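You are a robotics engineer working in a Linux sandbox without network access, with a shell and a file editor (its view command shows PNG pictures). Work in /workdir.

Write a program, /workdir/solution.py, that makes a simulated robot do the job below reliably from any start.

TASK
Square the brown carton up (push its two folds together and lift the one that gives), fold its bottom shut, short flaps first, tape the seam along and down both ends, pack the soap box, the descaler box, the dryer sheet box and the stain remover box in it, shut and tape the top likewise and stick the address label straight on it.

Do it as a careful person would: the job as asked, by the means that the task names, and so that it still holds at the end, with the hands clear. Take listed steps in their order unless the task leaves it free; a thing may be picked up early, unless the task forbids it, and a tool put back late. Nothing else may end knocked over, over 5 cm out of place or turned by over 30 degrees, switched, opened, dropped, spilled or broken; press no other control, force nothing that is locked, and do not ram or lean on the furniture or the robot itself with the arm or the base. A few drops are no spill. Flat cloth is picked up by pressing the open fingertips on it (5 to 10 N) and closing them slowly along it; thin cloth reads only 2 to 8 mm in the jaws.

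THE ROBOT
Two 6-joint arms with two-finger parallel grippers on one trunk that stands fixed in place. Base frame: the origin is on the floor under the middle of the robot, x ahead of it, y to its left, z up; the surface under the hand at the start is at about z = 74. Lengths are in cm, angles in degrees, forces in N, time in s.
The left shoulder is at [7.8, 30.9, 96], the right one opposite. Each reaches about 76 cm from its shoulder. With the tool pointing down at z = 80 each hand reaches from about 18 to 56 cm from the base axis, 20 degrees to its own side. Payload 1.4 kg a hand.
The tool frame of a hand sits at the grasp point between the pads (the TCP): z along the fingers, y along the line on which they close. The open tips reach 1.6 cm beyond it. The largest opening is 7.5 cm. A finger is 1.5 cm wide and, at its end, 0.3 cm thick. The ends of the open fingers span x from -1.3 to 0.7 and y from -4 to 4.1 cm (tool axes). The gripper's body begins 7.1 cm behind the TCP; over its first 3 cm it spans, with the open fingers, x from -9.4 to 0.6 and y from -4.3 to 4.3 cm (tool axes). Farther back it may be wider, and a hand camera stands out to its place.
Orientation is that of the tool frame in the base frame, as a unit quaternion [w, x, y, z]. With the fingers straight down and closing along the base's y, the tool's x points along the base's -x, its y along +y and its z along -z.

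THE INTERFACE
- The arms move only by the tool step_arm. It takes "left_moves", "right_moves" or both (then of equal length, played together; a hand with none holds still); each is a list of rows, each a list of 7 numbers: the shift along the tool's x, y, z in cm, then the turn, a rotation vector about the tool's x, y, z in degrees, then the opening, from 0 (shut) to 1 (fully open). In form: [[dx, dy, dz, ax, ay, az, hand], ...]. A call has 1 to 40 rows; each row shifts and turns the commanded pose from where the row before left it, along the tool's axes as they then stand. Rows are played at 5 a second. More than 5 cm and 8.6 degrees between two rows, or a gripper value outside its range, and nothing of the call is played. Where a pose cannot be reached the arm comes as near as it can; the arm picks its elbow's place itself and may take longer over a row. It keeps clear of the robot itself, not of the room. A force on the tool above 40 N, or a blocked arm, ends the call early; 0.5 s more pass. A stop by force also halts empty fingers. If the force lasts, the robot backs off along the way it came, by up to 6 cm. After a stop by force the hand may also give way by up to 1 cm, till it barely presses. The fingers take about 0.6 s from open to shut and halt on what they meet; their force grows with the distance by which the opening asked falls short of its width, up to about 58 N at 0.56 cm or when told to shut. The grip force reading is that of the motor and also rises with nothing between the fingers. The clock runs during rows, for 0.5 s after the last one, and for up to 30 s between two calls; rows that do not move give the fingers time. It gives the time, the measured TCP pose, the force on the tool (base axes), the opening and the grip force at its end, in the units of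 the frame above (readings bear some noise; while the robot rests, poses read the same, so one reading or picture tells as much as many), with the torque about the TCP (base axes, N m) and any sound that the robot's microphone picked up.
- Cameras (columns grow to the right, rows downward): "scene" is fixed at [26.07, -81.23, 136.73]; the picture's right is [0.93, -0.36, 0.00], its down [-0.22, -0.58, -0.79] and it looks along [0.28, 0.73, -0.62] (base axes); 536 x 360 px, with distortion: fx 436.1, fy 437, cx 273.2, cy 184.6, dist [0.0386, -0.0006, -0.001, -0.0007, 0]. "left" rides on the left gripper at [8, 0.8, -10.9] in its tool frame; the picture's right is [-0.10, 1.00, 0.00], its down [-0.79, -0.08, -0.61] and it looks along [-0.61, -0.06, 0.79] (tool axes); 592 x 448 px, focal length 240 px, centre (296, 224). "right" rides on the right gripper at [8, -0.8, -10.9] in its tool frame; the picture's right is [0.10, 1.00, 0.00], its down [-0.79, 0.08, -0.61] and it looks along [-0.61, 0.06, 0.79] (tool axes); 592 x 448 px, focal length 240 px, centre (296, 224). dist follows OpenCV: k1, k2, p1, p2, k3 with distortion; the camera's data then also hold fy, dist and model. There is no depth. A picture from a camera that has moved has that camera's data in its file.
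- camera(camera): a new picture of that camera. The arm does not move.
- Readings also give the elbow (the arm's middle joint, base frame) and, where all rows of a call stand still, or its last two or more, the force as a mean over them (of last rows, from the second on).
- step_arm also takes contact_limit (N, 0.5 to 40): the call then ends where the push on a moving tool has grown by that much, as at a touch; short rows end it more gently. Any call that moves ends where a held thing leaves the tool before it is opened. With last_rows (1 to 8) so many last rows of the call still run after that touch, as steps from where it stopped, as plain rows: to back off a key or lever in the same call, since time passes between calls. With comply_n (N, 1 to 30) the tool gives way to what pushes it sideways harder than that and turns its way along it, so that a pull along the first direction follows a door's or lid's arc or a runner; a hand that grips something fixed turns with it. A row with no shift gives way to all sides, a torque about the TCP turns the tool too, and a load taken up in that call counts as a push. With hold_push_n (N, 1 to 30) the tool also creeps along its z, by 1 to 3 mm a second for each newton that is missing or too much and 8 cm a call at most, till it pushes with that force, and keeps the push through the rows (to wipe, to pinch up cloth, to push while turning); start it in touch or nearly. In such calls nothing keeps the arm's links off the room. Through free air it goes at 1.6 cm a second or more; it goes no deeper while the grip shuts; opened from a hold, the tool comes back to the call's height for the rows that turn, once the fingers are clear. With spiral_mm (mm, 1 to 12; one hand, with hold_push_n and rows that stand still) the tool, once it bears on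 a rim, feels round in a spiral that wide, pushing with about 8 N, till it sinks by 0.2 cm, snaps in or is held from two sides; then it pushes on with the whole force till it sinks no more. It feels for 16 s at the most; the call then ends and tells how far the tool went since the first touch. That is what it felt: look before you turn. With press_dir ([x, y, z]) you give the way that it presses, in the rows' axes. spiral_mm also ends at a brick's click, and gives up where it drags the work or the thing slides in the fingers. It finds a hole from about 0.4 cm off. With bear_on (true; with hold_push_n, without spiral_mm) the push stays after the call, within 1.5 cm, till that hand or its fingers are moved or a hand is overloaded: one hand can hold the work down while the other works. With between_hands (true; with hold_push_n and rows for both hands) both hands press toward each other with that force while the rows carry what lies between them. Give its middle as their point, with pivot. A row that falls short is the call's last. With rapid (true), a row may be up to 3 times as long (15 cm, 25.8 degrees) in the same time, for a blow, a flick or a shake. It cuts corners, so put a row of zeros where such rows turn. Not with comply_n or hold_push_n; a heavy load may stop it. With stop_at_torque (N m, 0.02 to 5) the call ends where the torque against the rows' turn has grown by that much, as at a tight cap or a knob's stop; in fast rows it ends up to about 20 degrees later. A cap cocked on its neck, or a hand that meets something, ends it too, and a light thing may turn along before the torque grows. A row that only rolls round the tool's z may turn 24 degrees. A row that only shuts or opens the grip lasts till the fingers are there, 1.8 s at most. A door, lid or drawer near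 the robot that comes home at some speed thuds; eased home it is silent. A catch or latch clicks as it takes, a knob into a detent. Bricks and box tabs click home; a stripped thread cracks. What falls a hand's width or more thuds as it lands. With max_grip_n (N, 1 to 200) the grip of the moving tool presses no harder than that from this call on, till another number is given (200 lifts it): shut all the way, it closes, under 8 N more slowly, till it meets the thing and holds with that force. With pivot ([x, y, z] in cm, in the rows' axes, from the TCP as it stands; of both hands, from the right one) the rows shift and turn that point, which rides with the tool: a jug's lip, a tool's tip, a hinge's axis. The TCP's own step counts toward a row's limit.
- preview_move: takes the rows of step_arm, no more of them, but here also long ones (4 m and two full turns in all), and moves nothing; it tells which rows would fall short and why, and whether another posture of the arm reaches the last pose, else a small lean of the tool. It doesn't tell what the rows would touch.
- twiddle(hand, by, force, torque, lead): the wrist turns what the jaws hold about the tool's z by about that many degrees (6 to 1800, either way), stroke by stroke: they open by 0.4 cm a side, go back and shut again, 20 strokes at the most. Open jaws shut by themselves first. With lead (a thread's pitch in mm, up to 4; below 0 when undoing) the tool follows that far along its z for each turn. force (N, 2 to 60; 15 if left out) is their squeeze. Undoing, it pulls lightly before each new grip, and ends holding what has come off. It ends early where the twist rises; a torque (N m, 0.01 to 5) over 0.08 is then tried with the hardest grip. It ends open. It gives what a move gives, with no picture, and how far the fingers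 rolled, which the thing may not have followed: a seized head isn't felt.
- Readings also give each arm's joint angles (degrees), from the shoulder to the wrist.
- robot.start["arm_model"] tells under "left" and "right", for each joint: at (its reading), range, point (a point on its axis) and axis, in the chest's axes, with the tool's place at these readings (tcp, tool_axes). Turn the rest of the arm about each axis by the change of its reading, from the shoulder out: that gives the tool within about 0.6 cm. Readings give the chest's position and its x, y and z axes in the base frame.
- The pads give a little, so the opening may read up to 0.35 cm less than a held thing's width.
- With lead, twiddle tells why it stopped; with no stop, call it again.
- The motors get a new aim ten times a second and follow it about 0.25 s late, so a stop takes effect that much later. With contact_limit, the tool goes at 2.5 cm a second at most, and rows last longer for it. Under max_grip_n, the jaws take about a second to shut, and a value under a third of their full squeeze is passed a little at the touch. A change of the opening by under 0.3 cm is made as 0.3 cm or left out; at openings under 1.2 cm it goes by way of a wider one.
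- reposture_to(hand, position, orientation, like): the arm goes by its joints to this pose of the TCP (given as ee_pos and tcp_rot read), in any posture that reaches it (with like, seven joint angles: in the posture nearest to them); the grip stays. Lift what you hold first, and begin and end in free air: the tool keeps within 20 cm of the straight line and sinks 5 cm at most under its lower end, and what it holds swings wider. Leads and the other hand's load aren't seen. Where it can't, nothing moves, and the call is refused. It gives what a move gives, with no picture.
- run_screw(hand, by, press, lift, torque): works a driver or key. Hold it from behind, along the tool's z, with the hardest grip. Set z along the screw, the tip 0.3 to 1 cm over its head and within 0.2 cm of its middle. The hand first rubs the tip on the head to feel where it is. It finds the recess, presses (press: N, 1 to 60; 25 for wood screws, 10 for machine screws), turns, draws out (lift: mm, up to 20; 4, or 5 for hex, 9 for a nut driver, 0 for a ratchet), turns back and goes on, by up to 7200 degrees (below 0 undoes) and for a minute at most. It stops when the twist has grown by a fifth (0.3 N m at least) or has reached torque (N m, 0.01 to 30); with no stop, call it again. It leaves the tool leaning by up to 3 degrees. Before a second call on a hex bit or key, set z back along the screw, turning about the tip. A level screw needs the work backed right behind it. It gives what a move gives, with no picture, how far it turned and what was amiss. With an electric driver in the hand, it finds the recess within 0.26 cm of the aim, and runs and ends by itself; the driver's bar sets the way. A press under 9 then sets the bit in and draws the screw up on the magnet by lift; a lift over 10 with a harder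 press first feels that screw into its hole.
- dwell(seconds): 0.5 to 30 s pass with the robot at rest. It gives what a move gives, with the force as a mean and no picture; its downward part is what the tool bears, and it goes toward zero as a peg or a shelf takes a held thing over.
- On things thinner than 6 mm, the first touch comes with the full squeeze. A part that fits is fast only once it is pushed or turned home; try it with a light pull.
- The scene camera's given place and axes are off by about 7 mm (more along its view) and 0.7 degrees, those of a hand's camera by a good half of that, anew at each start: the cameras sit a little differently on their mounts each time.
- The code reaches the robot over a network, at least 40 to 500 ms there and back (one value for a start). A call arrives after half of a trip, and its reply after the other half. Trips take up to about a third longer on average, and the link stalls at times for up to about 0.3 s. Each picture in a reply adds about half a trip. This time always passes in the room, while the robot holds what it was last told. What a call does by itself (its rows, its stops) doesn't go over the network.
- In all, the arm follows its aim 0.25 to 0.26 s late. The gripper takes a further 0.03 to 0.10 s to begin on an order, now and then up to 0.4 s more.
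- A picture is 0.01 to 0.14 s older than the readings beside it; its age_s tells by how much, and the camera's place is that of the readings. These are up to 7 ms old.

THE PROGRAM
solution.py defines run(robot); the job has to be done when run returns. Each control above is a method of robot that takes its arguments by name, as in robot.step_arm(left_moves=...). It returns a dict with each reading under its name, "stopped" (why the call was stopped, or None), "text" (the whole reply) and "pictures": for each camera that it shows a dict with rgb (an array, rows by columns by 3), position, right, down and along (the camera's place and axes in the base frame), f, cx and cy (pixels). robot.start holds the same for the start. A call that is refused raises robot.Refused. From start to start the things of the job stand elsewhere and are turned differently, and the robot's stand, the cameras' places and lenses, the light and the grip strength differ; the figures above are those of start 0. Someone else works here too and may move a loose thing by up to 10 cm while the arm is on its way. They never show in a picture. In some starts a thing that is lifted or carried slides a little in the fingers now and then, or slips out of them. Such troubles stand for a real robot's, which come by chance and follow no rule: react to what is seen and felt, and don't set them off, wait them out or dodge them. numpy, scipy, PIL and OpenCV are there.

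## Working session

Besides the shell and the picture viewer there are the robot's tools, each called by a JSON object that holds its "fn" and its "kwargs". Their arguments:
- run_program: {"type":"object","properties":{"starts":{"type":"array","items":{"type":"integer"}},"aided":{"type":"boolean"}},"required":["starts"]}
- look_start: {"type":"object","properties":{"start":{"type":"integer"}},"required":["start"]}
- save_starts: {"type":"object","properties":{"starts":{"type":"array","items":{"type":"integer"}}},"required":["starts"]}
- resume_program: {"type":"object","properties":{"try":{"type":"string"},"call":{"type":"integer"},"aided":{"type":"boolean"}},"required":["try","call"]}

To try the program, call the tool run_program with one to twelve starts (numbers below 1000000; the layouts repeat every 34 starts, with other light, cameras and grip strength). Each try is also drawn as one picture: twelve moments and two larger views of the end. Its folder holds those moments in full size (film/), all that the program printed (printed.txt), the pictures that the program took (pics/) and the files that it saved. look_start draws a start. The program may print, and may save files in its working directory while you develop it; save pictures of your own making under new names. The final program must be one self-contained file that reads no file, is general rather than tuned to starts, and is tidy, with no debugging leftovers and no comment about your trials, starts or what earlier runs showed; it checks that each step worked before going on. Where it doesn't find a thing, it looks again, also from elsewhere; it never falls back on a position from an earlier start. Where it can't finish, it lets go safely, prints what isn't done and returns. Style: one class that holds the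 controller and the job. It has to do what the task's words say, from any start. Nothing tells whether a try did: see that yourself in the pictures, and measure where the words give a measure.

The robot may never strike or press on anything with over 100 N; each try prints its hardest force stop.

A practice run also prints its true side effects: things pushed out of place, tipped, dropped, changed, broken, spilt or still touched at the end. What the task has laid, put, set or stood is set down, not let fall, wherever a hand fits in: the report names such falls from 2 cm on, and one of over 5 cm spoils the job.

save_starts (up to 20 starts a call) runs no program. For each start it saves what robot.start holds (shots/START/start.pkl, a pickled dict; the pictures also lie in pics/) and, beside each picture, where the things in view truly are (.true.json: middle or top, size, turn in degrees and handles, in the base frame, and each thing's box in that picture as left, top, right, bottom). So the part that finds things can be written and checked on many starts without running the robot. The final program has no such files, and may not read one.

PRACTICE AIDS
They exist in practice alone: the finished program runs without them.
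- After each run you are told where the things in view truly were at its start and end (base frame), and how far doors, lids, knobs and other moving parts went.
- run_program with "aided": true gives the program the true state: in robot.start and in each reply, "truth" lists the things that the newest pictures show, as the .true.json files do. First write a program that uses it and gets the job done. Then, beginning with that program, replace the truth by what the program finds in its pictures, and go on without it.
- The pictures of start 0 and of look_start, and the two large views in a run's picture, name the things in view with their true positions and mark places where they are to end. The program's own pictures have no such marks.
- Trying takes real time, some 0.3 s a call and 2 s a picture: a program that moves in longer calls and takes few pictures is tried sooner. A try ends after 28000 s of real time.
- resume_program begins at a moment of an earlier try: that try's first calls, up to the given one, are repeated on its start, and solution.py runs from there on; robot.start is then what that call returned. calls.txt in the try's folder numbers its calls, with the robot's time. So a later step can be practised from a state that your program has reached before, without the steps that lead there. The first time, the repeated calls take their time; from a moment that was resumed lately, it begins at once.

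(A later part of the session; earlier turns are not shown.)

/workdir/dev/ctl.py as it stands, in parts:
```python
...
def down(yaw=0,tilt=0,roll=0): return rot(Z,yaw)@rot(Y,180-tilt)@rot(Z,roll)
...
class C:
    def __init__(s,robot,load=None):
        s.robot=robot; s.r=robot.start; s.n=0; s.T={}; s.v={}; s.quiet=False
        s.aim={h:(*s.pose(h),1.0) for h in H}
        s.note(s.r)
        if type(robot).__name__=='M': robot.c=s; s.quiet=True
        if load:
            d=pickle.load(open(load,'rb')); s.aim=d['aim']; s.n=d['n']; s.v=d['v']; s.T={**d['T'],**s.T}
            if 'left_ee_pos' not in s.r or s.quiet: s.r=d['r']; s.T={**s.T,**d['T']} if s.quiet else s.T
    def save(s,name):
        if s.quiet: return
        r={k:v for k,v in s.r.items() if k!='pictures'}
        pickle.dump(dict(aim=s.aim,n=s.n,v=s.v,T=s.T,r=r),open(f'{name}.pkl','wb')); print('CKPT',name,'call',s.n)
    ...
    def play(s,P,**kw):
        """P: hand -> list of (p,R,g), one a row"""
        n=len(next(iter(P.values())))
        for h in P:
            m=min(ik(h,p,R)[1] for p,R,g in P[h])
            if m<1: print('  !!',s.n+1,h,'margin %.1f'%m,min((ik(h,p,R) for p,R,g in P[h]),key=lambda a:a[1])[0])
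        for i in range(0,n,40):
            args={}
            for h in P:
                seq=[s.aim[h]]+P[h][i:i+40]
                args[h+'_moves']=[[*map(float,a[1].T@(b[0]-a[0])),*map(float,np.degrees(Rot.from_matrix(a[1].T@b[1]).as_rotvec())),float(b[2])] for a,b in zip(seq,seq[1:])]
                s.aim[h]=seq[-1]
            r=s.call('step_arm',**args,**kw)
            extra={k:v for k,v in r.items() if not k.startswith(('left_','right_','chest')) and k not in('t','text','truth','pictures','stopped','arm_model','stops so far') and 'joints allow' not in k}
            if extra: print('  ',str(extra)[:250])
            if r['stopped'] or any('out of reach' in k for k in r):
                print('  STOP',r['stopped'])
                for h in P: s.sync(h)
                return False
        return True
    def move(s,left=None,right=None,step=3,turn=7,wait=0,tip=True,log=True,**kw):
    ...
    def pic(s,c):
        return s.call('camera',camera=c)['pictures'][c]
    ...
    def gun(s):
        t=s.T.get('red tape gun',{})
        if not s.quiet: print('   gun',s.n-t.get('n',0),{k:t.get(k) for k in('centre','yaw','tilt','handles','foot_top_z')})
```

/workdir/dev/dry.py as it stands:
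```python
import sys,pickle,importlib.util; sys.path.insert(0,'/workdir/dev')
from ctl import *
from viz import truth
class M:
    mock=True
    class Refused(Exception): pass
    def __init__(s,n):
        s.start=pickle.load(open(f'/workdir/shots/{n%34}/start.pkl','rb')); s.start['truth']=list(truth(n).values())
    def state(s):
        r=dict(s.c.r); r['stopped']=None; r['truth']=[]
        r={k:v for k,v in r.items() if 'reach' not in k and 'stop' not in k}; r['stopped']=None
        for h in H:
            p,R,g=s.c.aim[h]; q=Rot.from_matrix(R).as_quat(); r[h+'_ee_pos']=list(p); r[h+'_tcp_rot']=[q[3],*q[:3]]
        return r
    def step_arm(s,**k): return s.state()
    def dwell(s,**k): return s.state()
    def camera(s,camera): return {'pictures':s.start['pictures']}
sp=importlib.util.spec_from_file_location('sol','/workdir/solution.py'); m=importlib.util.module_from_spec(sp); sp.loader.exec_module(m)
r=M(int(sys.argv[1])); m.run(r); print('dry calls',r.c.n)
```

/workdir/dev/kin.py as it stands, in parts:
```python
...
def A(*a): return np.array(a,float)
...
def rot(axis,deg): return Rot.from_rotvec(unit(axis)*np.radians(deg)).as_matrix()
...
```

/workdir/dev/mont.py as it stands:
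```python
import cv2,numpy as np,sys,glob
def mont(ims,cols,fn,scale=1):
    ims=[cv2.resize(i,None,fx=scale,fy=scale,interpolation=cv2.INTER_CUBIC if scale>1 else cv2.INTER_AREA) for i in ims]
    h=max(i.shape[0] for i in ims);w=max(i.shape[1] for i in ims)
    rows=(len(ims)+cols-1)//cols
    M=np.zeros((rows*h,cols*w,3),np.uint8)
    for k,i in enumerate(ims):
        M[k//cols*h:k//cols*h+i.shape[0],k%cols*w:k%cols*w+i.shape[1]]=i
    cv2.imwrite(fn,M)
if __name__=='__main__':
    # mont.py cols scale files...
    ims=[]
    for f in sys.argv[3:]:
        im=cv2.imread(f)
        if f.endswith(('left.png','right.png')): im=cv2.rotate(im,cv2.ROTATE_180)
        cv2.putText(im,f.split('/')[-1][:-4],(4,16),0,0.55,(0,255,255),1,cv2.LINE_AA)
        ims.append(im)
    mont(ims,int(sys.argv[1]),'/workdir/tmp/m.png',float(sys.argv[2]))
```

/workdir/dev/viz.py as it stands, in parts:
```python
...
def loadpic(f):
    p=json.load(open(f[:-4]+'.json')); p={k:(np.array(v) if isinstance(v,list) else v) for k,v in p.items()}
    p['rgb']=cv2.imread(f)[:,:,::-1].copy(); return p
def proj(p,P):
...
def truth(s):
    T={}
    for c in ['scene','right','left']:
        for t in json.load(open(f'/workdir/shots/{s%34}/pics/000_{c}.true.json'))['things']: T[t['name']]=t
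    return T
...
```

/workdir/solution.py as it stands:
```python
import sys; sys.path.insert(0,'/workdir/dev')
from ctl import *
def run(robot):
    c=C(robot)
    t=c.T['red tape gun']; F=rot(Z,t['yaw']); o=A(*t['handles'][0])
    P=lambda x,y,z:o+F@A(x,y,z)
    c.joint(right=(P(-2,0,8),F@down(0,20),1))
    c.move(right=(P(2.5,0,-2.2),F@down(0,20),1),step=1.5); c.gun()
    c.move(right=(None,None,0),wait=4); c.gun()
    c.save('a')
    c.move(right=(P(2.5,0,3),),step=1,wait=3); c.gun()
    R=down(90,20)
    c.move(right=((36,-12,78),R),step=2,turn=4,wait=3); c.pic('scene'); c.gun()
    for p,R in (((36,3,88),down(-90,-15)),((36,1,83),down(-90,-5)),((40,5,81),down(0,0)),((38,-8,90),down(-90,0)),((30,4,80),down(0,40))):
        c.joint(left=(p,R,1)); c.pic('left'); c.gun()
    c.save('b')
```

View /workdir/tmp/m.png

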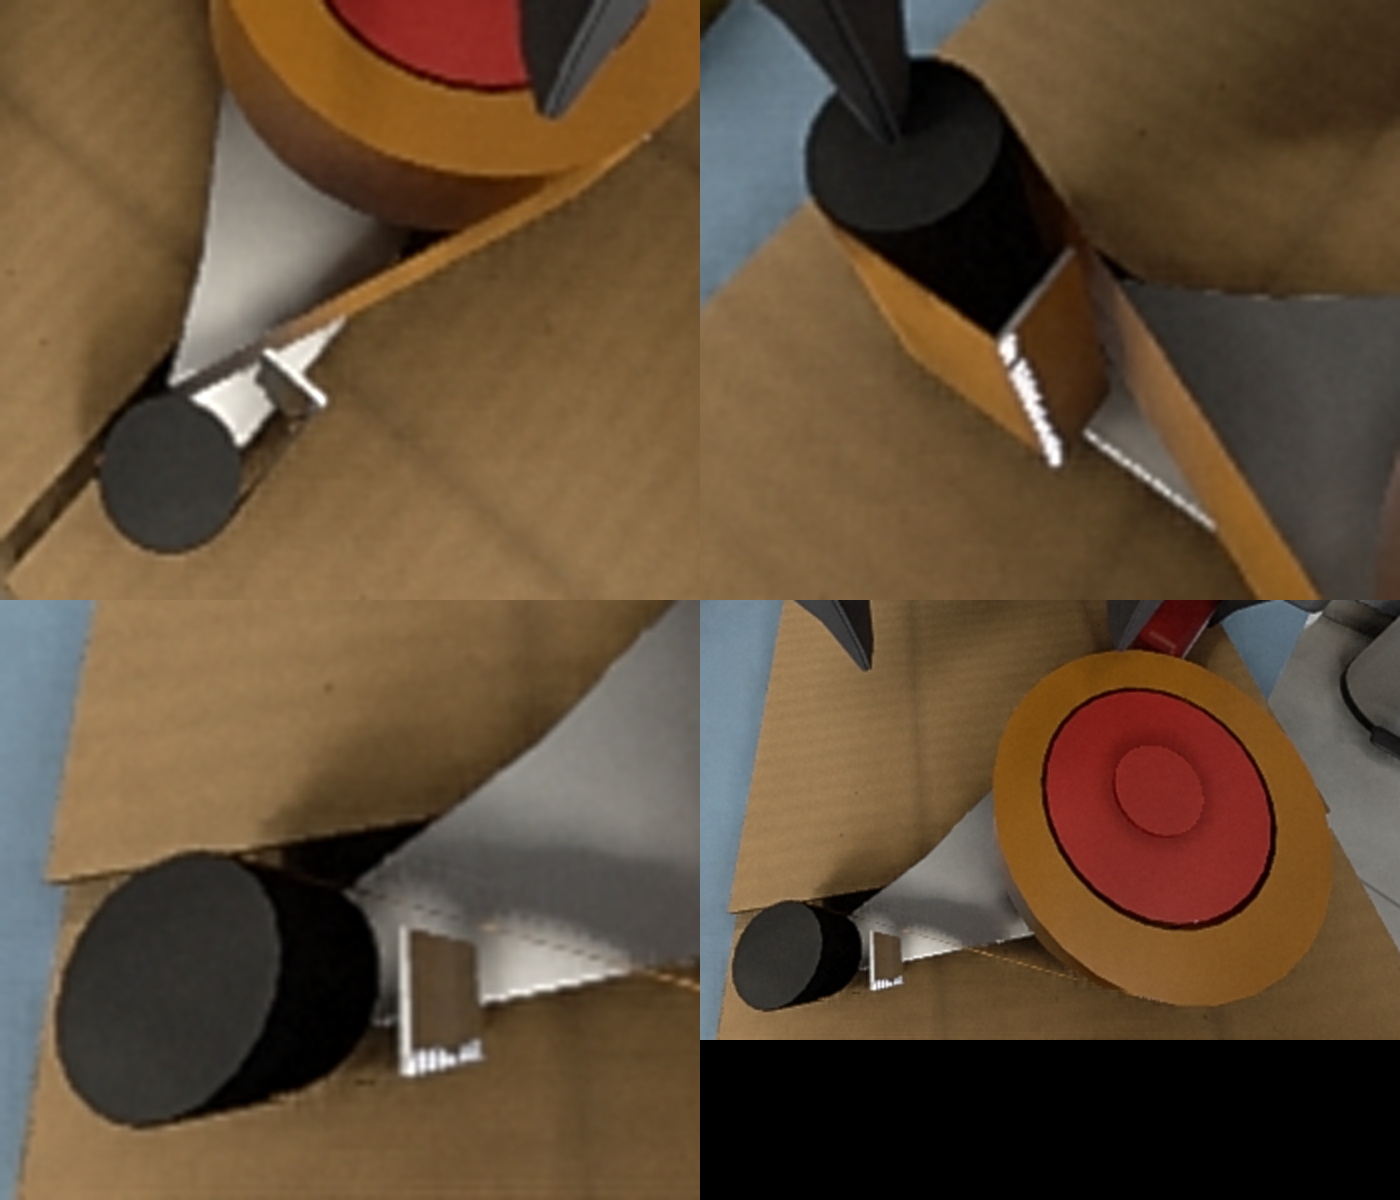

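```bash
cd /workdir; python - <<'E'
import sys; sys.path.insert(0,'dev')
from viz import *
np.set_printoptions(precision=2,suppress=True)
d='runs/015_start18/pics/'
ims=[]
for f in ['010','018']:
    p=loadpic(d+f+'_left.png')
    # plane of gun top, tilted 4 deg nose down
    R=rot(Z,90)@rot(Y,4); c=A(33.8,-5.6,78.8)
    s=36
    xs,ys=np.meshgrid(np.arange(-12,20,1/s),np.arange(8,-8,-1/s))
    P=c+np.stack([xs,ys,np.full_like(xs,2.4)],-1)@R.T
    uv=proj(p,P.reshape(-1,3)).reshape(*xs.shape,2).astype(np.float32)
    im=cv2.remap(p['rgb'][:,:,::-1],uv[...,0],uv[...,1],cv2.INTER_CUBIC)
    for x in range(-12,20,2):
        cv2.line(im,(int((x+12)*s),0),(int((x+12)*s),12),(0,255,255)); cv2.putText(im,str(x),(int((x+12)*s),26),0,0.4,(0,255,255))
        for y in range(-8,9,2): cv2.circle(im,(int((x+12)*s),int((8-y)*s)),1,(0,255,255),-1)
    ims.append(im)
mont(ims,1,'tmp/m.png')
print(truth(18)['red tape gun'])
E
```

```text
{'name': 'red tape gun', 'centre': [57.1, -47.3, 76.9], 'size': [30.7, 12.5, 5.8], 'yaw': 15.0, 'tilt': 0, 'foot_top_z': [74.0, 79.8], 'handles': [[48.5, -51.4, 76.9]]}
```

View /workdir/tmp/m.png

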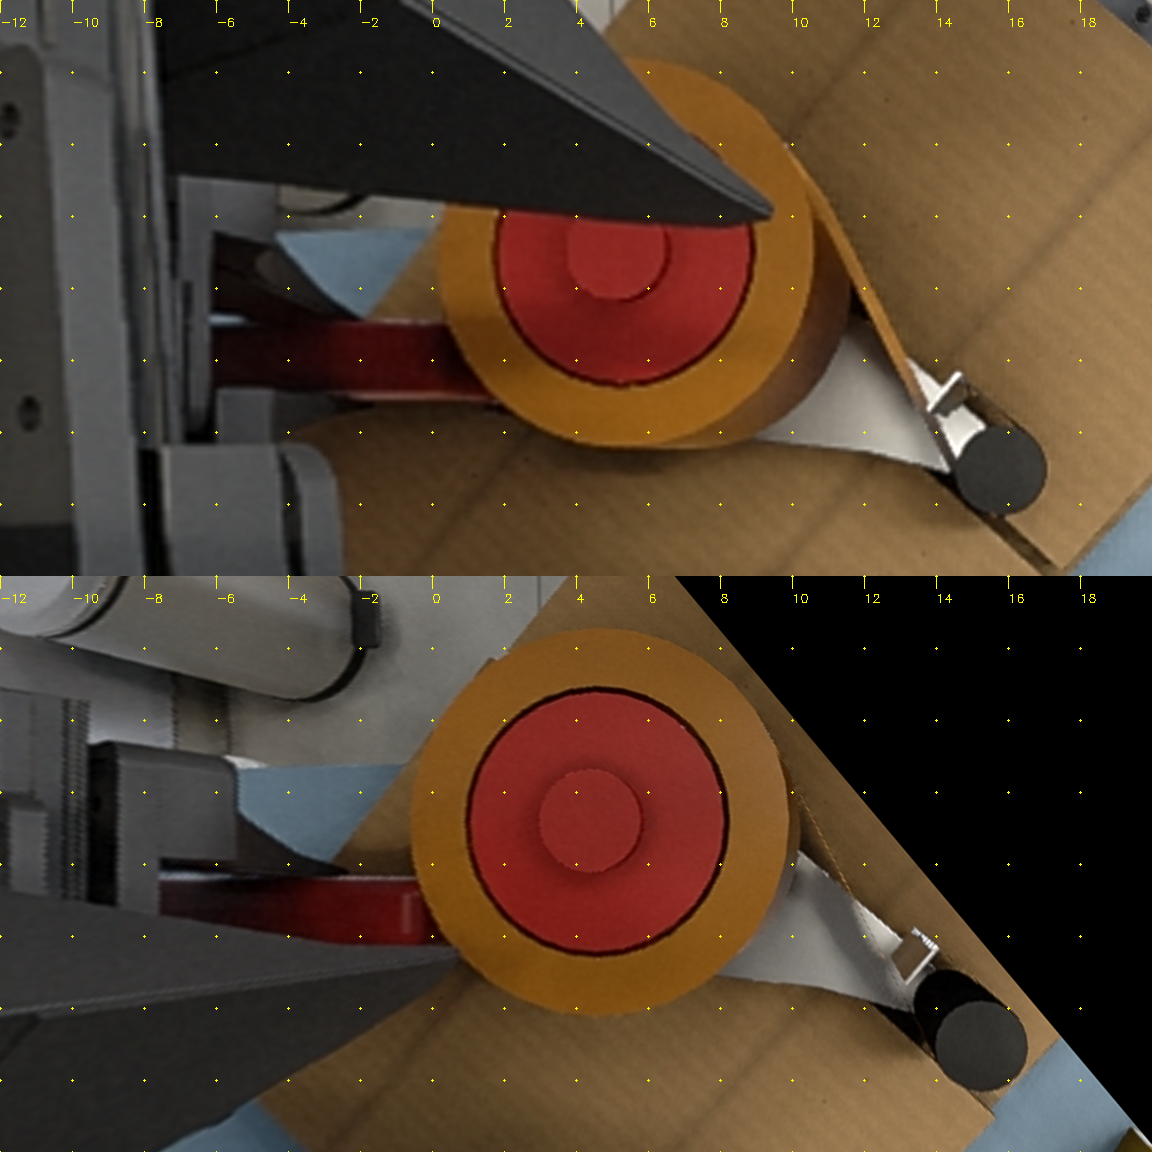

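```bash
cd /workdir
python - <<'E'
import sys,pickle; sys.path.insert(0,'dev')
from ctl import *
d=pickle.load(open('runs/012_start3/e135.pkl','rb'))
for n,t in d['T'].items(): print(t)
for h in H: print(d['aim'][h])
print(d['v'])
E
cat runs/012_start3/solution.py; tail -5 runs/012_start3/calls.txt
```

```text
{'name': 'brown carton', 'centre': [41.4, 1.3, 74.2], 'size': [21.0, 10.1, 0.4], 'yaw': -92.0, 'tilt': 0, 'foot_top_z': [74.0, 74.3], 'n': 54}
{'name': 'soap box', 'centre': [29.4, 17.0, 75.6], 'size': [8.2, 5.0, 3.2], 'yaw': 176.0, 'tilt': 0, 'foot_top_z': [74.0, 77.2], 'n': 54}
{'name': 'brown carton inside', 'top': [37.0, 1.4, 81.8], 'size': [19.8, 13.8], 'yaw': -92.0, 'n': 54}
{'name': 'descaler box', 'centre': [44.7, 35.2, 76.1], 'size': [8.0, 4.8, 4.2], 'yaw': 68.0, 'tilt': 0, 'foot_top_z': [74.0, 78.2], 'n': 45}
{'name': 'dryer sheet box', 'centre': [46.5, 22.9, 75.8], 'size': [8.5, 5.2, 3.6], 'yaw': 116.0, 'tilt': 0, 'foot_top_z': [74.0, 77.6], 'n': 54}
{'name': 'stain remover box', 'centre': [58.2, 14.2, 75.8], 'size': [7.5, 4.0, 3.6], 'yaw': -23.0, 'tilt': 0, 'foot_top_z': [74.0, 77.6], 'n': 54}
{'name': 'address label', 'centre': [56.9, 25.5, 81.5], 'size': [7.6, 11.4, 0.0], 'yaw': -90.0, 'tilt': 0, 'foot_top_z': [81.4, 81.6], 'n': 54}
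{'name': 'brown carton back bottom flap', 'centre': [32.5, -0.6, 89.4], 'handles': [[29.4, -3.9, 89.4]], 'moves': 'turns', 'axis': [-0.03, -1.0, 0.0], 'pivot': [36.3, -0.7, 89.4], 'now': 0.0, 'shut_open': [90.0, 0.0], 'n': 54}
{'name': 'brown carton front bottom flap', 'centre': [32.6, 0.5, 74.4], 'handles': [[29.7, 4.0, 74.5]], 'moves': 'turns', 'axis': [0.03, 1.0, 0.02], 'pivot': [36.4, 0.4, 74.4], 'now': 0.3, 'shut_open': [90.0, 0.0], 'n': 53}
{'name': 'brown carton left bottom flap', 'centre': [33.2, 11.1, 81.8], 'handles': [[30.2, 10.7, 84.2]], 'moves': 'turns', 'axis': [0.0, -0.14, 0.99], 'pivot': [37.0, 11.0, 81.8], 'now': 1.3, 'shut_open': [90.0, 0.0], 'n': 54}
{'name': 'brown carton right bottom flap', 'centre': [32.6, -10.2, 81.8], 'handles': [[29.6, -9.8, 79.4]], 'moves': 'turns', 'axis': [0.0, 0.14, -0.99], 'pivot': [36.4, -10.3, 81.8], 'now': -0.0, 'shut_open': [90.0, 0.0], 'n': 54}
{'name': 'brown carton back wall', 'centre': [41.4, -0.8, 89.4], 'moves': 'turns', 'axis': [-1.0, 0.03, 0.0], 'pivot': [41.1, -11.3, 89.2], 'now': 98.1, 'shut_open': [90.0, 0.0], 'n': 54}
{'name': 'brown carton left wall', 'centre': [41.7, 10.9, 81.8], 'moves': 'turns', 'axis': [-1.0, 0.03, 0.0], 'pivot': [41.7, 9.7, 89.2], 'now': 81.9, 'shut_open': [90.0, 0.0], 'n': 54}
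{'name': 'brown carton right wall', 'centre': [41.1, -10.4, 81.8], 'moves': 'turns', 'axis': [-1.0, 0.03, 0.0], 'pivot': [41.1, -9.2, 74.3], 'now': 81.9, 'shut_open': [90.0, 0.0], 'n': 54}
{'name': 'brown carton back top flap', 'centre': [50.2, -1.0, 89.4], 'handles': [[53.2, -1.1, 89.4]], 'moves': 'turns', 'axis': [0.03, 1.0, 0.0], 'pivot': [46.4, -0.9, 89.4], 'now': 0.0, 'shut_open': [90.0, 0.0], 'n': 54}
{'name': 'brown carton front top flap', 'centre': [50.4, 0.0, 74.3], 'handles': [[53.4, -0.1, 74.3]], 'moves': 'turns', 'axis': [-0.03, -1.0, -0.02], 'pivot': [46.6, 0.1, 74.3], 'now': 0.1, 'shut_open': [90.0, 0.0], 'n': 53}
{'name': 'red tape gun', 'centre': [47.3, -41.1, 76.9], 'size': [30.7, 12.5, 5.8], 'yaw': 10.0, 'tilt': 0, 'foot_top_z': [74.0, 79.8], 'handles': [[38.4, -44.4, 76.9]], 'n': 0}
{'name': 'brown carton right top flap', 'centre': [49.6, -10.7, 81.8], 'handles': [[52.6, -10.8, 81.8]], 'moves': 'turns', 'axis': [0.0, -0.14, 0.99], 'pivot': [45.8, -10.6, 81.8], 'now': -0.0, 'shut_open': [90.0, 0.0], 'n': 54}
{'name': 'brown carton left top flap', 'centre': [50.2, 10.6, 81.8], 'handles': [[53.1, 10.4, 81.8]], 'moves': 'turns', 'axis': [0.0, 0.14, -0.99], 'pivot': [46.4, 10.8, 81.8], 'now': 1.4, 'shut_open': [90.0, 0.0], 'n': 54}
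{'name': 'label feeder', 'centre': [59.5, 25.5, 77.7], 'size': [12.0, 11.8, 7.5], 'yaw': -90.0, 'tilt': 0, 'foot_top_z': [74.0, 81.5], 'n': 54}
(array([42.3, 26.6, 95.2]), array([[-1. ,  0. ,  0.2],
       [-0.1,  0.8, -0.6],
       [-0.1, -0.6, -0.8]]), 0.0)
(array([ 41.8, -17.8,  88.6]), array([[-1. ,  0. ,  0. ],
       [ 0. ,  0.9,  0.5],
       [-0. ,  0.5, -0.9]]), 0.0)
{}
import sys; sys.path.insert(0,'/workdir/dev')
from ctl import *
def run(robot):
    c=C(robot,'/workdir/runs/011_start3/c.pkl')
    t=c.T['brown carton']; F=rot(Z,t['yaw']+90); o=A(*t['centre'][:2],74)
    P=lambda x,y,z:o+F@A(x,y,z)
    RL=F@rot(X,-40)@down(0,10); RR=F@rot(X,30)@down()
    pl=P(0,10.6,0.6)
    arc=lambda a,r=15.1:P(0,-10.5-r*np.cos(np.radians(a)),0.1+r*np.sin(np.radians(a)))
    c.move(left=[(P(0,13,4),RL),(P(0,13,0.6),RL),(pl,RL)],right=[(arc(29,19),RR),(arc(29,17),RR),(arc(29,14.5),RR)])
    c.move(right=[(arc(a,14.0),RR) for a in range(30,121,10)],step=1,wait=2); c.carton()
    c.pic('scene'); c.save('d')
    c.move(right=[(arc(a,14.5),RR) for a in range(120,50,-10)],step=1,wait=2); c.carton()
    c.move(right=[(arc(a,14.0),RR) for a in range(60,121,10)],step=1,wait=2); c.carton()
    c.move(left=[(P(0,18,6),RL),(P(0,26,20),RL)]); c.carton()
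    for b in (135,150,165):
        c.move(right=[(arc(a,14.0),RR) for a in range(120,b+1,5)],step=1,wait=2); c.carton()
        c.pic('scene')
        c.move(right=[(arc(a,14.5),RR) for a in range(b,60,-10)],step=1,wait=2); c.carton()
        c.save('e%d'%b)
        c.move(right=[(arc(a,14.3),RR) for a in range(70,121,10)],step=1,wait=2); c.carton()
59 133.2 s step_arm
60 138.0 s step_arm
61 138.1 s camera
62 145.4 s step_arm
63 149.8 s step_arm
```

```bash
cd /workdir; cat >> dev/ctl.py <<'E'
    def cpose(s,show=True):
        """carton centre, axes (u left, v front->back, w bottom->top), shear from the truth"""
        from scipy.optimize import least_squares
        M={'':(0,-7.6,0),'back wall':(0,7.6,0),'left wall':(10.65,0,0),'right wall':(-10.65,0,0)}
        for e,k in(('bottom',-1),('top',1)):
            M.update({f'front {e} flap':(0,-7.5,5.05*k),f'back {e} flap':(0,7.5,5.05*k),f'left {e} flap':(10.6,0,4.7*k),f'right {e} flap':(-10.6,0,4.7*k)})
        nn=max(t['n'] for n,t in s.T.items() if n.startswith('brown carton'))
        a,b=[],[]
        for k,m in M.items():
            t=s.T.get(('brown carton '+k).strip())
            if t and t['n']==nn: a.append(m); b.append(t['pivot'] if 'flap' in k else t['centre'])
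        a,b=np.array(a),np.array(b)
        R0=Rot.align_vectors(b-b.mean(0),a-a.mean(0))[0]
        def res(x):
            q=a.copy(); q[:,0]+=a[:,1]*np.sin(x[6]); q[:,1]*=np.cos(x[6])
            return np.r_[(x[3:6]+Rot.from_rotvec(x[:3]).apply(q)-b).ravel(),x[6]*0.05]
        o=least_squares(res,np.r_[R0.as_rotvec(),b.mean(0),0]); x=o.x; R=Rot.from_rotvec(x[:3]).as_matrix()
        fl=' '.join(''.join(w[0] if w!='bottom' else 'B' for w in n.split()[2:-1])+':%.0f'%t['now'] for n,t in sorted(s.T.items()) if t['n']==nn and n.endswith('flap'))
        if show and not s.quiet: print(f'   carton c{x[3:6]} yaw {np.degrees(np.arctan2(-R[0,0],R[1,0])):.0f} u_z {np.degrees(np.arcsin(R[2,0])):.0f} w_el {np.degrees(np.arctan2(R[2,2],np.cross(R[:,0],Z)@R[:,2])):.0f} shear {np.degrees(x[6]):.0f} n{len(a)} {fl}')
        return x[3:6],R,np.degrees(x[6])
E
cat > solution.py <<'E'
import sys; sys.path.insert(0,'/workdir/dev')
from ctl import *
def run(robot):
    c=C(robot,'/workdir/runs/012_start3/e135.pkl')
    o,Rc,sh=c.cpose()
    F=rot(Z,np.degrees(np.arctan2(-Rc[0,0],Rc[1,0])))
    def hands(o,dy,roll,sw=62,pitch=0):
        return dict(left=(o+F@A(0,dy,0),F@rot(Y,pitch)@rot(X,-sw)@down(0,0,-roll),0),right=(o-F@A(0,dy,0),F@rot(Y,pitch)@rot(X,sw)@down(0,0,roll),0))
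    p=o+F@A(-3,0,0)
    c.move(**hands(p+A(0,0,6),16,0,pitch=-40))
    c.move(**hands(p,13,0,pitch=-40),wait=1)
    c.move(**hands(p,10.8,0,pitch=-40),step=1,wait=1); c.cpose()
    c.move(**hands(p,8.5,0,pitch=-40),step=1,wait=1); c.cpose()
    c.move(**hands(p+A(0,0,8),8.5,0,pitch=-40),step=1.5,wait=1); c.cpose()
    for a in (-20,0,20,40):
        c.move(**hands(p+A(0,0,10),8.5,0,pitch=a),step=1.5,turn=4,wait=1); c.cpose()
    c.pic('scene')
    c.move(**hands(A(p[0],p[1],74+12.4+3),8.5,0,pitch=40),step=1,turn=4,wait=1); c.cpose()
    c.move(**hands(A(p[0],p[1],74+12.4+3),13,0,pitch=40),step=1,turn=4,wait=1); c.cpose()
    c.pic('scene'); c.save('a')
E
python dev/dry.py 3
```

```text
  !! 66 left margin -1.9 [-1.2 57.1 73.6 89.9 61.7  0.7]
dry calls 67
```

{"fn": "resume_program", "kwargs": {"try": "012_start3", "call": 54, "aided": true}}

```text
start 3: the program ran to its end; ended at 126 s after 13 calls; force stops 0; side effects: parcel back bottom is still touched; picture: runs/016_start3/film.png
truly, at the start (base frame, cm): brown carton middle [42.4, -1.5, 74.2], turned -90.0 degrees; soap box middle [29.6, 16.2, 75.6], turned 169.0 degrees; brown carton inside top [37.9, -1.5, 81.8], turned -90.0 degrees; descaler box middle [44.7, 35.2, 76.1], turned 68.0 degrees; dryer sheet box middle [46.5, 22.9, 75.8], turned 116.0 degrees; stain remover box middle [57.9, 13.4, 75.8], turned -13.0 degrees; address label middle [56.9, 25.5, 81.5], turned -90.0 degrees; brown carton back bottom flap middle [33.5, -16.5, 75.1], turned to 0.0 degrees (shut 90.0, open 0.0); brown carton front bottom flap middle [33.5, -1.5, 74.2], turned to 0.0 degrees (shut 90.0, open 0.0); brown carton left bottom flap middle [33.9, 1.5, 74.8], turned to 0.0 degrees (shut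 90.0, open 0.0); brown carton right bottom flap middle [33.9, -19.5, 74.4], turned to -0.0 degrees (shut 90.0, open 0.0); brown carton back wall middle [42.4, -16.5, 75.1], turned to 178.0 degrees (shut 90.0, open 0.0); brown carton left wall middle [42.4, 1.5, 74.8], turned to 2.0 degrees (shut 90.0, open 0.0); brown carton right wall middle [42.4, -19.5, 74.4], turned to 2.0 degrees (shut 90.0, open 0.0); brown carton back top flap middle [51.3, -16.5, 75.1], turned to 0.0 degrees (shut 90.0, open 0.0); brown carton front top flap middle [51.3, -1.5, 74.2], turned to 0.0 degrees (shut 90.0, open 0.0)
truly, at the end (base frame, cm): brown carton middle [43.6, -0.1, 74.2], turned -96.0 degrees; soap box middle [29.5, 17.3, 75.6], turned 179.0 degrees; brown carton inside top [39.1, 0.4, 81.9], turned -96.0 degrees; descaler box middle [44.7, 35.2, 76.1], turned 68.0 degrees; dryer sheet box middle [46.5, 22.9, 75.8], turned 116.0 degrees; stain remover box middle [58.2, 14.3, 75.8], turned -24.0 degrees; address label middle [56.9, 25.5, 81.5], turned -90.0 degrees; brown carton right wall middle [42.9, -6.5, 80.8], turned to 123.7 degrees (shut 90.0, open 0.0); brown carton right bottom flap middle [34.4, -5.6, 80.6], turned to -0.0 degrees (shut 90.0, open 0.0); brown carton left wall middle [45.1, 14.7, 80.6], turned to 123.7 degrees (shut 90.0, open 0.0); brown carton right top flap middle [51.3, -7.4, 80.9], turned to -0.0 degrees (shut 90.0, open 0.0); brown carton left bottom flap middle [36.7, 15.6, 80.4], turned to -1.0 degrees (shut 90.0, open 0.0); brown carton back wall middle [44.3, 8.2, 87.1], turned to 56.3 degrees (shut 90.0, open 0.0); brown carton left top flap middle [53.6, 13.7, 80.7], turned to 1.3 degrees (shut 90.0, open 0.0); brown carton back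 bottom flap middle [35.5, 9.2, 86.8], turned to 2.9 degrees (shut 90.0, open 0.0); brown carton front bottom flap middle [34.8, 0.9, 74.2], turned to 1.4 degrees (shut 90.0, open 0.0)
truly, parts that move: brown carton back bottom flap turns from 90 (shut) to 0 (open) degrees: 0 at the start, 0 to 5.4 on the way, 2.9 at the end; brown carton front bottom flap turns from 90 (shut) to 0 (open) degrees: 0 at the start, 0 to 1.5 on the way, 1.4 at the end; brown carton left bottom flap turns from 90 (shut) to 0 (open) degrees: 0 at the start, -1 to 1.9 on the way, -1 at the end; brown carton right bottom flap turns from 90 (shut) to 0 (open) degrees: -0 at the start, -0 to -0 on the way, -0 at the end; brown carton back wall turns from 90 (shut) to 0 (open) degrees: 178 at the start, 46.8 to 178 on the way, 56.3 at the end; brown carton left wall turns from 90 (shut) to 0 (open) degrees: 2 at the start, 2 to 133.2 on the way, 123.7 at the end; brown carton right wall turns from 90 (shut) to 0 (open) degrees: 2 at the start, 2 to 133.2 on the way, 123.7 at the end; brown carton back top flap turns from 90 (shut) to 0 (open) degrees: 0 at the start, 0 to 0 on the way, 0 at the end
1 w_el 1 shear 32 n10 bB:4 fB:1 lB:-1 lt:1 rB:-0 rt:-0
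  !! 62 left margin -106.5 [-59.4  97.2  13.8 125.3 -37.5  89.8]
  !! 62 right margin -132.3 [ 60.2  96.8  13.8 127.4  33.8 -86.8]
   {'stopped in row 1 (left hand)': 'the arm was blocked (hand on something outside); the commanded pose is now the measured one'}
  STOP stopped in row 1 (left hand): the arm was blocked (hand on something outside); the commanded pose is now the measured one
#62 L tip[45.1 20.6 87.2] e[0. 0. 0.] 0d F[ 0. -0.  1.] g0.00 R tip[42.9 -7.6 83.3] e[0. 0. 0.] 0d F[1. 0. 0.] g0.00
   carton c[44.   4.  80.7] yaw -6 u_z -1 w_el 1 shear 32 n10 bB:3 fB:1 lB:-1 lt:1 rB:-0 rt:-0
  !! 63 left margin -105.1 [-60.9  99.9  13.8 125.5 -45.4  69.5]
  !! 63 right margin -132.0 [ 61.7  99.4  13.8 128.1  41.6 -66.5]
   {'left hand out of reach, approached as far as the arm can': 'row 1 (row 1: the arm would meet the other arm; short by 0.9 cm and 4.0 degrees)'}
  STOP None
#63 L tip[45.1 20.8 87.3] e[0. 0. 0.] 0d F[ 1.  0. -0.] g0.00 R tip[42.7 -7.5 83.5] e[0. 0. 0.] 0d F[2. 1. 1.] g0.00
   carton c[44.   4.1 80.6] yaw -6 u_z -0 w_el 0 shear 33 n10 bB:3 fB:1 lB:-1 lt:1 rB:-0 rt:-0
  !! 65 left margin -111.2 [-60.9  89.   13.8 136.4 -45.4  69.5]
  !! 65 right margin -137.5 [ 61.7  89.3  13.8 138.2  41.6 -66.5]
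   {'stopped in row 1 (left hand)': 'the arm was blocked (hand on the other arm); the commanded pose is now the measured one'}
  STOP stopped in row 1 (left hand): the arm was blocked (hand on the other arm); the commanded pose is now the measured one
#65 L tip[45.1 21.  87.4] e[0. 0. 0.] 0d F[ 1.  0. -0.] g0.00 R tip[42.6 -7.6 83.4] e[0. 0. 0.] 0d F[-0. -0. -0.] g0.00
   carton c[44.   4.1 80.7] yaw -6 u_z -1 w_el 1 shear 33 n10 bB:3 fB:1 lB:-1 lt:1 rB:-0 rt:-0
  !! 66 left margin -131.9 [-63.   89.2  13.8 137.3 -43.6  68. ]
  !! 66 right margin -158.6 [ 63.4  89.4  13.8 138.8  40.1 -65.4]
   {'right hand out of reach, approached as far as the arm can': 'row 2 (row 2: joint 6 at its end (1 is at the shoulder); short by 0.5 cm and 3.0 degrees)', 'stopped in row 2 (left hand)': 'the arm was blocked (arm near the other arm); the commanded po
  STOP stopped in row 2 (left hand): the arm was blocked (arm near the other arm); the commanded pose is now the measured one
#66 L tip[45.1 21.  87.4] e[0. 0. 0.] 0d F[-0. -0.  0.] g0.00 R tip[42.6 -7.6 83.4] e[0. 0. 0.] 0d F[ 0. -1. -1.] g0.00
   carton c[44.   4.1 80.7] yaw -6 u_z -1 w_el 1 shear 33 n10 bB:3 fB:1 lB:-1 lt:1 rB:-0 rt:-0
CKPT a call 67
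```

```bash
cd /workdir; head -20 runs/016_start3/printed.txt | cut -c1-260
```

```text
/workdir/dev/ctl.py:137: UserWarning: Optimal rotation is not uniquely or poorly defined for the given sets of vectors.
  R0=Rot.align_vectors(b-b.mean(0),a-a.mean(0))[0]
   carton c[41.5  2.1 67.1] yaw 178 u_z -14 w_el -179 shear -0 n2 fB:0 ft:0
  !! 55 left margin -178.9 [-56.5  98.1  13.8 136.2 -15.3 139.6]
  !! 55 right margin -201.4 [  56.8   97.7   13.8  137.    11.6 -138.1]
   {'left hand out of reach, approached as far as the arm can': 'row 11 (row 11: the arm would meet the other arm; short by 1.1 cm and 4.0 degrees)', 'right hand out of reach, approached as far as the arm can': 'row 11 (row 11: the arm would meet the ot
  STOP stopped in row 11 (left hand): the arm was blocked (hand on something outside); the commanded pose is now the measured one
#55 L tip[44.9 18.2 87.8] e[0. 0. 0.] 0d F[ 1. -1.  1.] g0.00 R tip[44.  -8.4 84. ] e[0. 0. 0.] 0d F[0. 0. 0.] g0.00
  !! 56 left margin -167.6 [-55.1 102.8  13.8 131.4 -16.7 140.2]
  !! 56 right margin -189.4 [  55.6  102.2   13.8  132.4   12.8 -138.6]
   {'left hand out of reach, approached as far as the arm can': 'row 2 (row 2: the arm would meet the other arm; short by 2.3 cm and 6.0 degrees)', 'right hand out of reach, approached as far as the arm can': 'row 2 (row 2: the arm would meet the other 
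  STOP None
#56 L tip[45.3 19.  87.1] e[0. 0. 0.] 0d F[2. 8. 0.] g0.00 R tip[43.7 -7.2 83. ] e[0. 0. 0.] 0d F[-3. -9.  5.] g0.00
  !! 57 left margin -158.6 [-54.  103.1  13.8 131.  -17.7 140.6]
  !! 57 right margin -180.0 [  54.7  102.4   13.8  132.1   13.6 -138.9]
   {'stopped in row 1 (left hand)': 'the arm was blocked (hand on the other arm); the commanded pose is now the measured one'}
  STOP stopped in row 1 (left hand): the arm was blocked (hand on the other arm); the commanded pose is now the measured one
#57 L tip[45.3 19.7 87.2] e[0. 0. 0.] 0d F[1. 1. 2.] g0.00 R tip[43.6 -7.5 83.2] e[0. 0. 0.] 0d F[-1.  0.  1.] g0.00
   carton c[43.8  3.6 81.1] yaw -6 u_z -0 w_el 1 shear 28 n10 bB:4 fB:2 lB:-1 lt:1 rB:-0 rt:-0
  !! 58 left margin -149.3 [-52.7 103.4  13.8 130.5 -18.8 141.1]
```

```bash
cd /workdir; python - <<'E'
s=open('dev/ctl.py').read()
s=s.replace("nn=max(t['n'] for n,t in s.T.items() if n.startswith('brown carton'))","ns=[t['n'] for n,t in s.T.items() if n.startswith('brown carton')]; nn=max(k for k in ns if ns.count(k)>=4)")
s=s.replace("if t and t['n']==nn: a.append","if t and t['n']>=nn: a.append").replace("if t['n']==nn and n.endswith('flap')","if t['n']>=nn and n.endswith('flap')")
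s=s.replace("""key=lambda a:a[1])[0])
""","""key=lambda a:a[1])[0])
            if m<-15 and not s.quiet: raise RuntimeError('unreachable')
""")
s=s.replace("s.T={**d['T'],**s.T}\n","s.T=d['T']\n")
open('dev/ctl.py','w').write(s)
E
grep -n "d\['T'\]" dev/ctl.py; python dev/dry.py 3
```

```text
36:            d=pickle.load(open(load,'rb')); s.aim=d['aim']; s.n=d['n']; s.v=d['v']; s.T=d['T']
37:            if 'left_ee_pos' not in s.r or s.quiet: s.r=d['r']; s.T={**s.T,**d['T']} if s.quiet else s.T
  !! 66 left margin -1.9 [-1.2 57.1 73.6 89.9 61.7  0.7]
dry calls 67
```

{"fn": "resume_program", "kwargs": {"try": "012_start3", "call": 54, "aided": true}}

```text
start 3: the program ran to its end; ended at 134 s after 13 calls; force stops 0; side effects: none; picture: runs/017_start3/film.png
truly, at the start (base frame, cm): brown carton middle [42.4, -1.5, 74.2], turned -90.0 degrees; soap box middle [29.6, 16.2, 75.6], turned 169.0 degrees; brown carton inside top [37.9, -1.5, 81.8], turned -90.0 degrees; descaler box middle [44.7, 35.2, 76.1], turned 68.0 degrees; dryer sheet box middle [46.5, 22.9, 75.8], turned 116.0 degrees; stain remover box middle [57.9, 13.4, 75.8], turned -13.0 degrees; address label middle [56.9, 25.5, 81.5], turned -90.0 degrees; brown carton back bottom flap middle [33.5, -16.5, 75.1], turned to 0.0 degrees (shut 90.0, open 0.0); brown carton front bottom flap middle [33.5, -1.5, 74.2], turned to 0.0 degrees (shut 90.0, open 0.0); brown carton left bottom flap middle [33.9, 1.5, 74.8], turned to 0.0 degrees (shut 90.0, open 0.0); brown carton right bottom flap middle [33.9, -19.5, 74.4], turned to -0.0 degrees (shut 90.0, open 0.0); brown carton back wall middle [42.4, -16.5, 75.1], turned to 178.0 degrees (shut 90.0, open 0.0); brown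 carton left wall middle [42.4, 1.5, 74.8], turned to 2.0 degrees (shut 90.0, open 0.0); brown carton right wall middle [42.4, -19.5, 74.4], turned to 2.0 degrees (shut 90.0, open 0.0); brown carton back top flap middle [51.3, -16.5, 75.1], turned to 0.0 degrees (shut 90.0, open 0.0); brown carton front top flap middle [51.3, -1.5, 74.2], turned to 0.0 degrees (shut 90.0, open 0.0)
truly, at the end (base frame, cm): brown carton middle [40.1, 3.5, 74.2], turned -91.0 degrees; soap box middle [29.4, 17.2, 75.6], turned 178.0 degrees; descaler box middle [44.7, 35.2, 76.1], turned 68.0 degrees; dryer sheet box middle [46.5, 22.9, 75.8], turned 116.0 degrees; stain remover box middle [58.2, 14.2, 75.8], turned -23.0 degrees; address label middle [56.9, 25.5, 81.5], turned -90.0 degrees; brown carton left wall middle [40.2, 12.0, 81.6], turned to 72.6 degrees (shut 90.0, open 0.0); brown carton right wall middle [39.9, -9.4, 81.5], turned to 72.6 degrees (shut 90.0, open 0.0); brown carton left bottom flap middle [31.7, 12.0, 81.6], turned to 1.3 degrees (shut 90.0, open 0.0); brown carton right bottom flap middle [31.4, -9.3, 81.5], turned to -0.0 degrees (shut 90.0, open 0.0); brown carton back wall middle [40.0, -0.9, 88.9], turned to 107.4 degrees (shut 90.0, open 0.0); brown carton left top flap middle [48.7, 11.8, 81.6], turned to 1.3 degrees (shut 90.0, open 0.0); brown carton right top flap middle [48.4, -9.5, 81.5], turned to -0.0 degrees (shut 90.0, open 0.0); brown carton back bottom flap middle [31.2, -0.8, 88.9], turned to 0.0 degrees (shut 90.0, open 0.0); brown carton back top flap middle [48.9, -1.1, 88.9], turned to 0.1 degrees (shut 90.0, open 0.0); brown carton front bottom flap middle [31.2, 3.6, 74.2], turned to 0.4 degrees (shut 90.0, open 0.0)
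truly, parts that move: brown carton back bottom flap turns from 90 (shut) to 0 (open) degrees: 0 at the start, 0 to 0 on the way, 0 at the end; brown carton front bottom flap turns from 90 (shut) to 0 (open) degrees: 0 at the start, 0 to 0.4 on the way, 0.4 at the end; brown carton left bottom flap turns from 90 (shut) to 0 (open) degrees: 0 at the start, 0 to 1.3 on the way, 1.3 at the end; brown carton right bottom flap turns from 90 (shut) to 0 (open) degrees: -0 at the start, -0 to -0 on the way, -0 at the end; brown carton back wall turns from 90 (shut) to 0 (open) degrees: 178 at the start, 98.1 to 178 on the way, 107.4 at the end; brown carton left wall turns from 90 (shut) to 0 (open) degrees: 2 at the start, 2 to 81.9 on the way, 72.6 at the end; brown carton right wall turns from 90 (shut) to 0 (open) degrees: 2 at the start, 2 to 81.9 on the way, 72.6 at the end; brown carton back top flap turns from 90 (shut) to 0 (open) degrees: 0 at the start, 0 to 0.1 on the way, 0.1 at the end
R tip[ 38.2 -15.6  87.8] e[0.2 0.1 0. ] 0d F[ 2. -0. -0.] g0.00
#56 L tip[39.1 13.2 82.2] e[ 0.3 -0.1  0.3] 1d F[-1. -0.  2.] g0.00 R tip[ 38.4 -12.6  82.2] e[0.3 0.1 0.3] 1d F[-0. -0.  1.] g0.00
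#57 L tip[39.2 11.5 82.1] e[0.5 0.3 0.3] 1d F[0. 1. 1.] g0.00 R tip[ 38.4 -10.6  81.9] e[ 0.3 -0.1  0.1] 1d F[-1. -1.  0.] g0.00
   carton c[41.4  0.1 81.8] yaw -2 u_z 0 w_el -0 shear -8 n11 bB:0 fB:0 ft:0 lB:1 lt:1 rB:-0 rt:-0
#58 L tip[39.5 10.  81.8] e[ 0.8  1.1 -0.1] 3d F[-0.  6.  2.] g0.00 R tip[38.9 -9.3 81.4] e[ 0.7 -1.  -0.4] 3d F[-0. -5.  2.] g0.00
   carton c[41.8 -1.1 83.4] yaw -0 u_z -13 w_el -0 shear -39 n11 bB:0 fB:0 ft:0 lB:1 lt:1 rB:-0 rt:-0
#59 L tip[38.8  9.2 89.3] e[ 0.2  0.4 -0.5] 1d F[-1.  0. -0.] g0.00 R tip[38.2 -8.5 89.2] e[ 0.  -0.3 -0.7] 1d F[-1. -1. -1.] g0.00
   carton c[40.   0.8 86.2] yaw -2 u_z -25 w_el 0 shear -39 n11 bB:0 bt:0 fB:0 lB:1 lt:1 rB:-0 rt:-0
#60 L tip[38.7  9.  91.8] e[ 0.   0.2 -0.1] 1d F[-1.  1.  1.] g0.00 R tip[38.2 -8.1 91.7] e[-0.   0.  -0.1] 1d F[-2. -2. -1.] g0.00
   carton c[40.   2.  85.8] yaw -1 u_z -22 w_el 0 shear -29 n11 bB:0 bt:0 fB:0 lB:1 lt:1 rB:-0 rt:-0
#61 L tip[38.6  8.9 91.9] e[-0.   0.1  0.1] 1d F[-1. -0.  0.] g0.00 R tip[38.  -7.9 91.8] e[-0.2  0.2 -0. ] 1d F[-1.  0.  0.] g0.00
   carton c[40.1  1.8 81.7] yaw -1 u_z 0 w_el 0 shear -13 n11 bB:0 bt:0 fB:0 lB:1 lt:1 rB:-0 rt:-0
#62 L tip[38.6  8.9 91.9] e[-0.   0.1  0.1] 1d F[-2.  0.  0.] g0.00 R tip[38.1 -8.  91.9] e[-0.1  0.1  0.1] 0d F[ 0.  0. -0.] g0.00
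   carton c[40.1  1.8 81.7] yaw -1 u_z 0 w_el 0 shear -13 n11 bB:0 bt:0 fB:0 lB:1 lt:1 rB:-0 rt:-0
#63 L tip[38.7  8.9 92. ] e[0.1 0.1 0.1] 1d F[-0. -1.  1.] g0.00 R tip[38.1 -8.1 92. ] e[-0.1  0.1  0.2] 0d F[-2.  0. -0.] g0.00
   carton c[40.1  1.8 81.7] yaw -1 u_z 0 w_el 0 shear -13 n11 bB:0 bt:0 fB:0 lB:1 lt:1 rB:-0 rt:-0
#65 L tip[38.6  8.8 90.6] e[-0.1  0.   1.2] 1d F[-2.  0.  3.] g0.00 R tip[38.  -8.1 90.4] e[-0.1  0.1  1. ] 0d F[ 0. -1.  3.] g0.00
   carton c[40.1  1.7 81.7] yaw -1 u_z 0 w_el -0 shear -13 n10 bB:0 bt:0 lB:1 lt:1 rB:-0 rt:-0
  !! 66 left margin -1.9 [-1.2 57.1 73.6 89.9 61.7  0.7]
   {'left hand out of reach, approached as far as the arm can': 'row 5 (row 5: joint 4 at its end (1 is at the shoulder); short by 0.6 cm and 0.0 degrees)'}
  STOP None
#66 L tip[38.7 12.6 89.5] e[0. 0. 0.] 0d F[-0.  0.  2.] g0.00 R tip[ 38.  -12.4  89.8] e[0. 0. 0.] 0d F[-2. -0.  0.] g0.00
   carton c[40.1  1.3 81.6] yaw -1 u_z 0 w_el -0 shear -17 n10 bB:0 bt:0 lB:1 lt:1 rB:-0 rt:-0
CKPT a call 67
```

```bash
cd /workdir
cat > solution.py <<'E'
import sys; sys.path.insert(0,'/workdir/dev')
from ctl import *
def run(robot):
    c=C(robot,'/workdir/runs/012_start3/e135.pkl')
    o,Rc,sh=c.cpose()
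    F=rot(Z,np.degrees(np.arctan2(-Rc[0,0],Rc[1,0])))
    def hands(o,tilt,g,F=F,dy=10.65):
        return dict(left=(o+F@A(0,dy,0),F@down(0,tilt),g),right=(o-F@A(0,dy,0),F@down(0,tilt),g))
    p=o+F@A(-8.8,0,-0.5)
    c.move(left=(p+F@A(-2,14,14),F@down(0,30),0.6),right=(p+F@A(-2,-16,14),F@down(0,30),0.6))
    c.move(**hands(p+F@A(-6,0,10),50,0.6))
    c.move(**hands(p+F@A(-5.5,0,2),58,0.6),wait=1); c.cpose()
    c.move(**hands(p,58,0.6),step=1.5,wait=1); c.cpose()
    c.move(**hands(p,58,0),wait=5,max_grip_n=8); c.cpose()
    c.save('a')
    for k in (1,2,3):
        c.move(**hands(p+F@A(k*0.5,0,5.5*k),58-19*k,0),step=1.5,turn=4,wait=1); c.cpose()
    c.pic('scene')
    c.move(**hands(A(p[0]+1.5,p[1],74+12.4+8.8),1,0),step=1,turn=4,wait=1); c.cpose()
    c.move(**hands(A(p[0]+1.5,p[1],74+12.4+8.8),1,0.5),step=1,turn=4,wait=3); c.cpose()
    c.move(**hands(A(p[0]+1.5,p[1],101),10,0.5),step=1,turn=4,wait=1); c.cpose()
    c.pic('scene'); c.save('b')
E
python dev/dry.py 3
```

```text
dry calls 67
```

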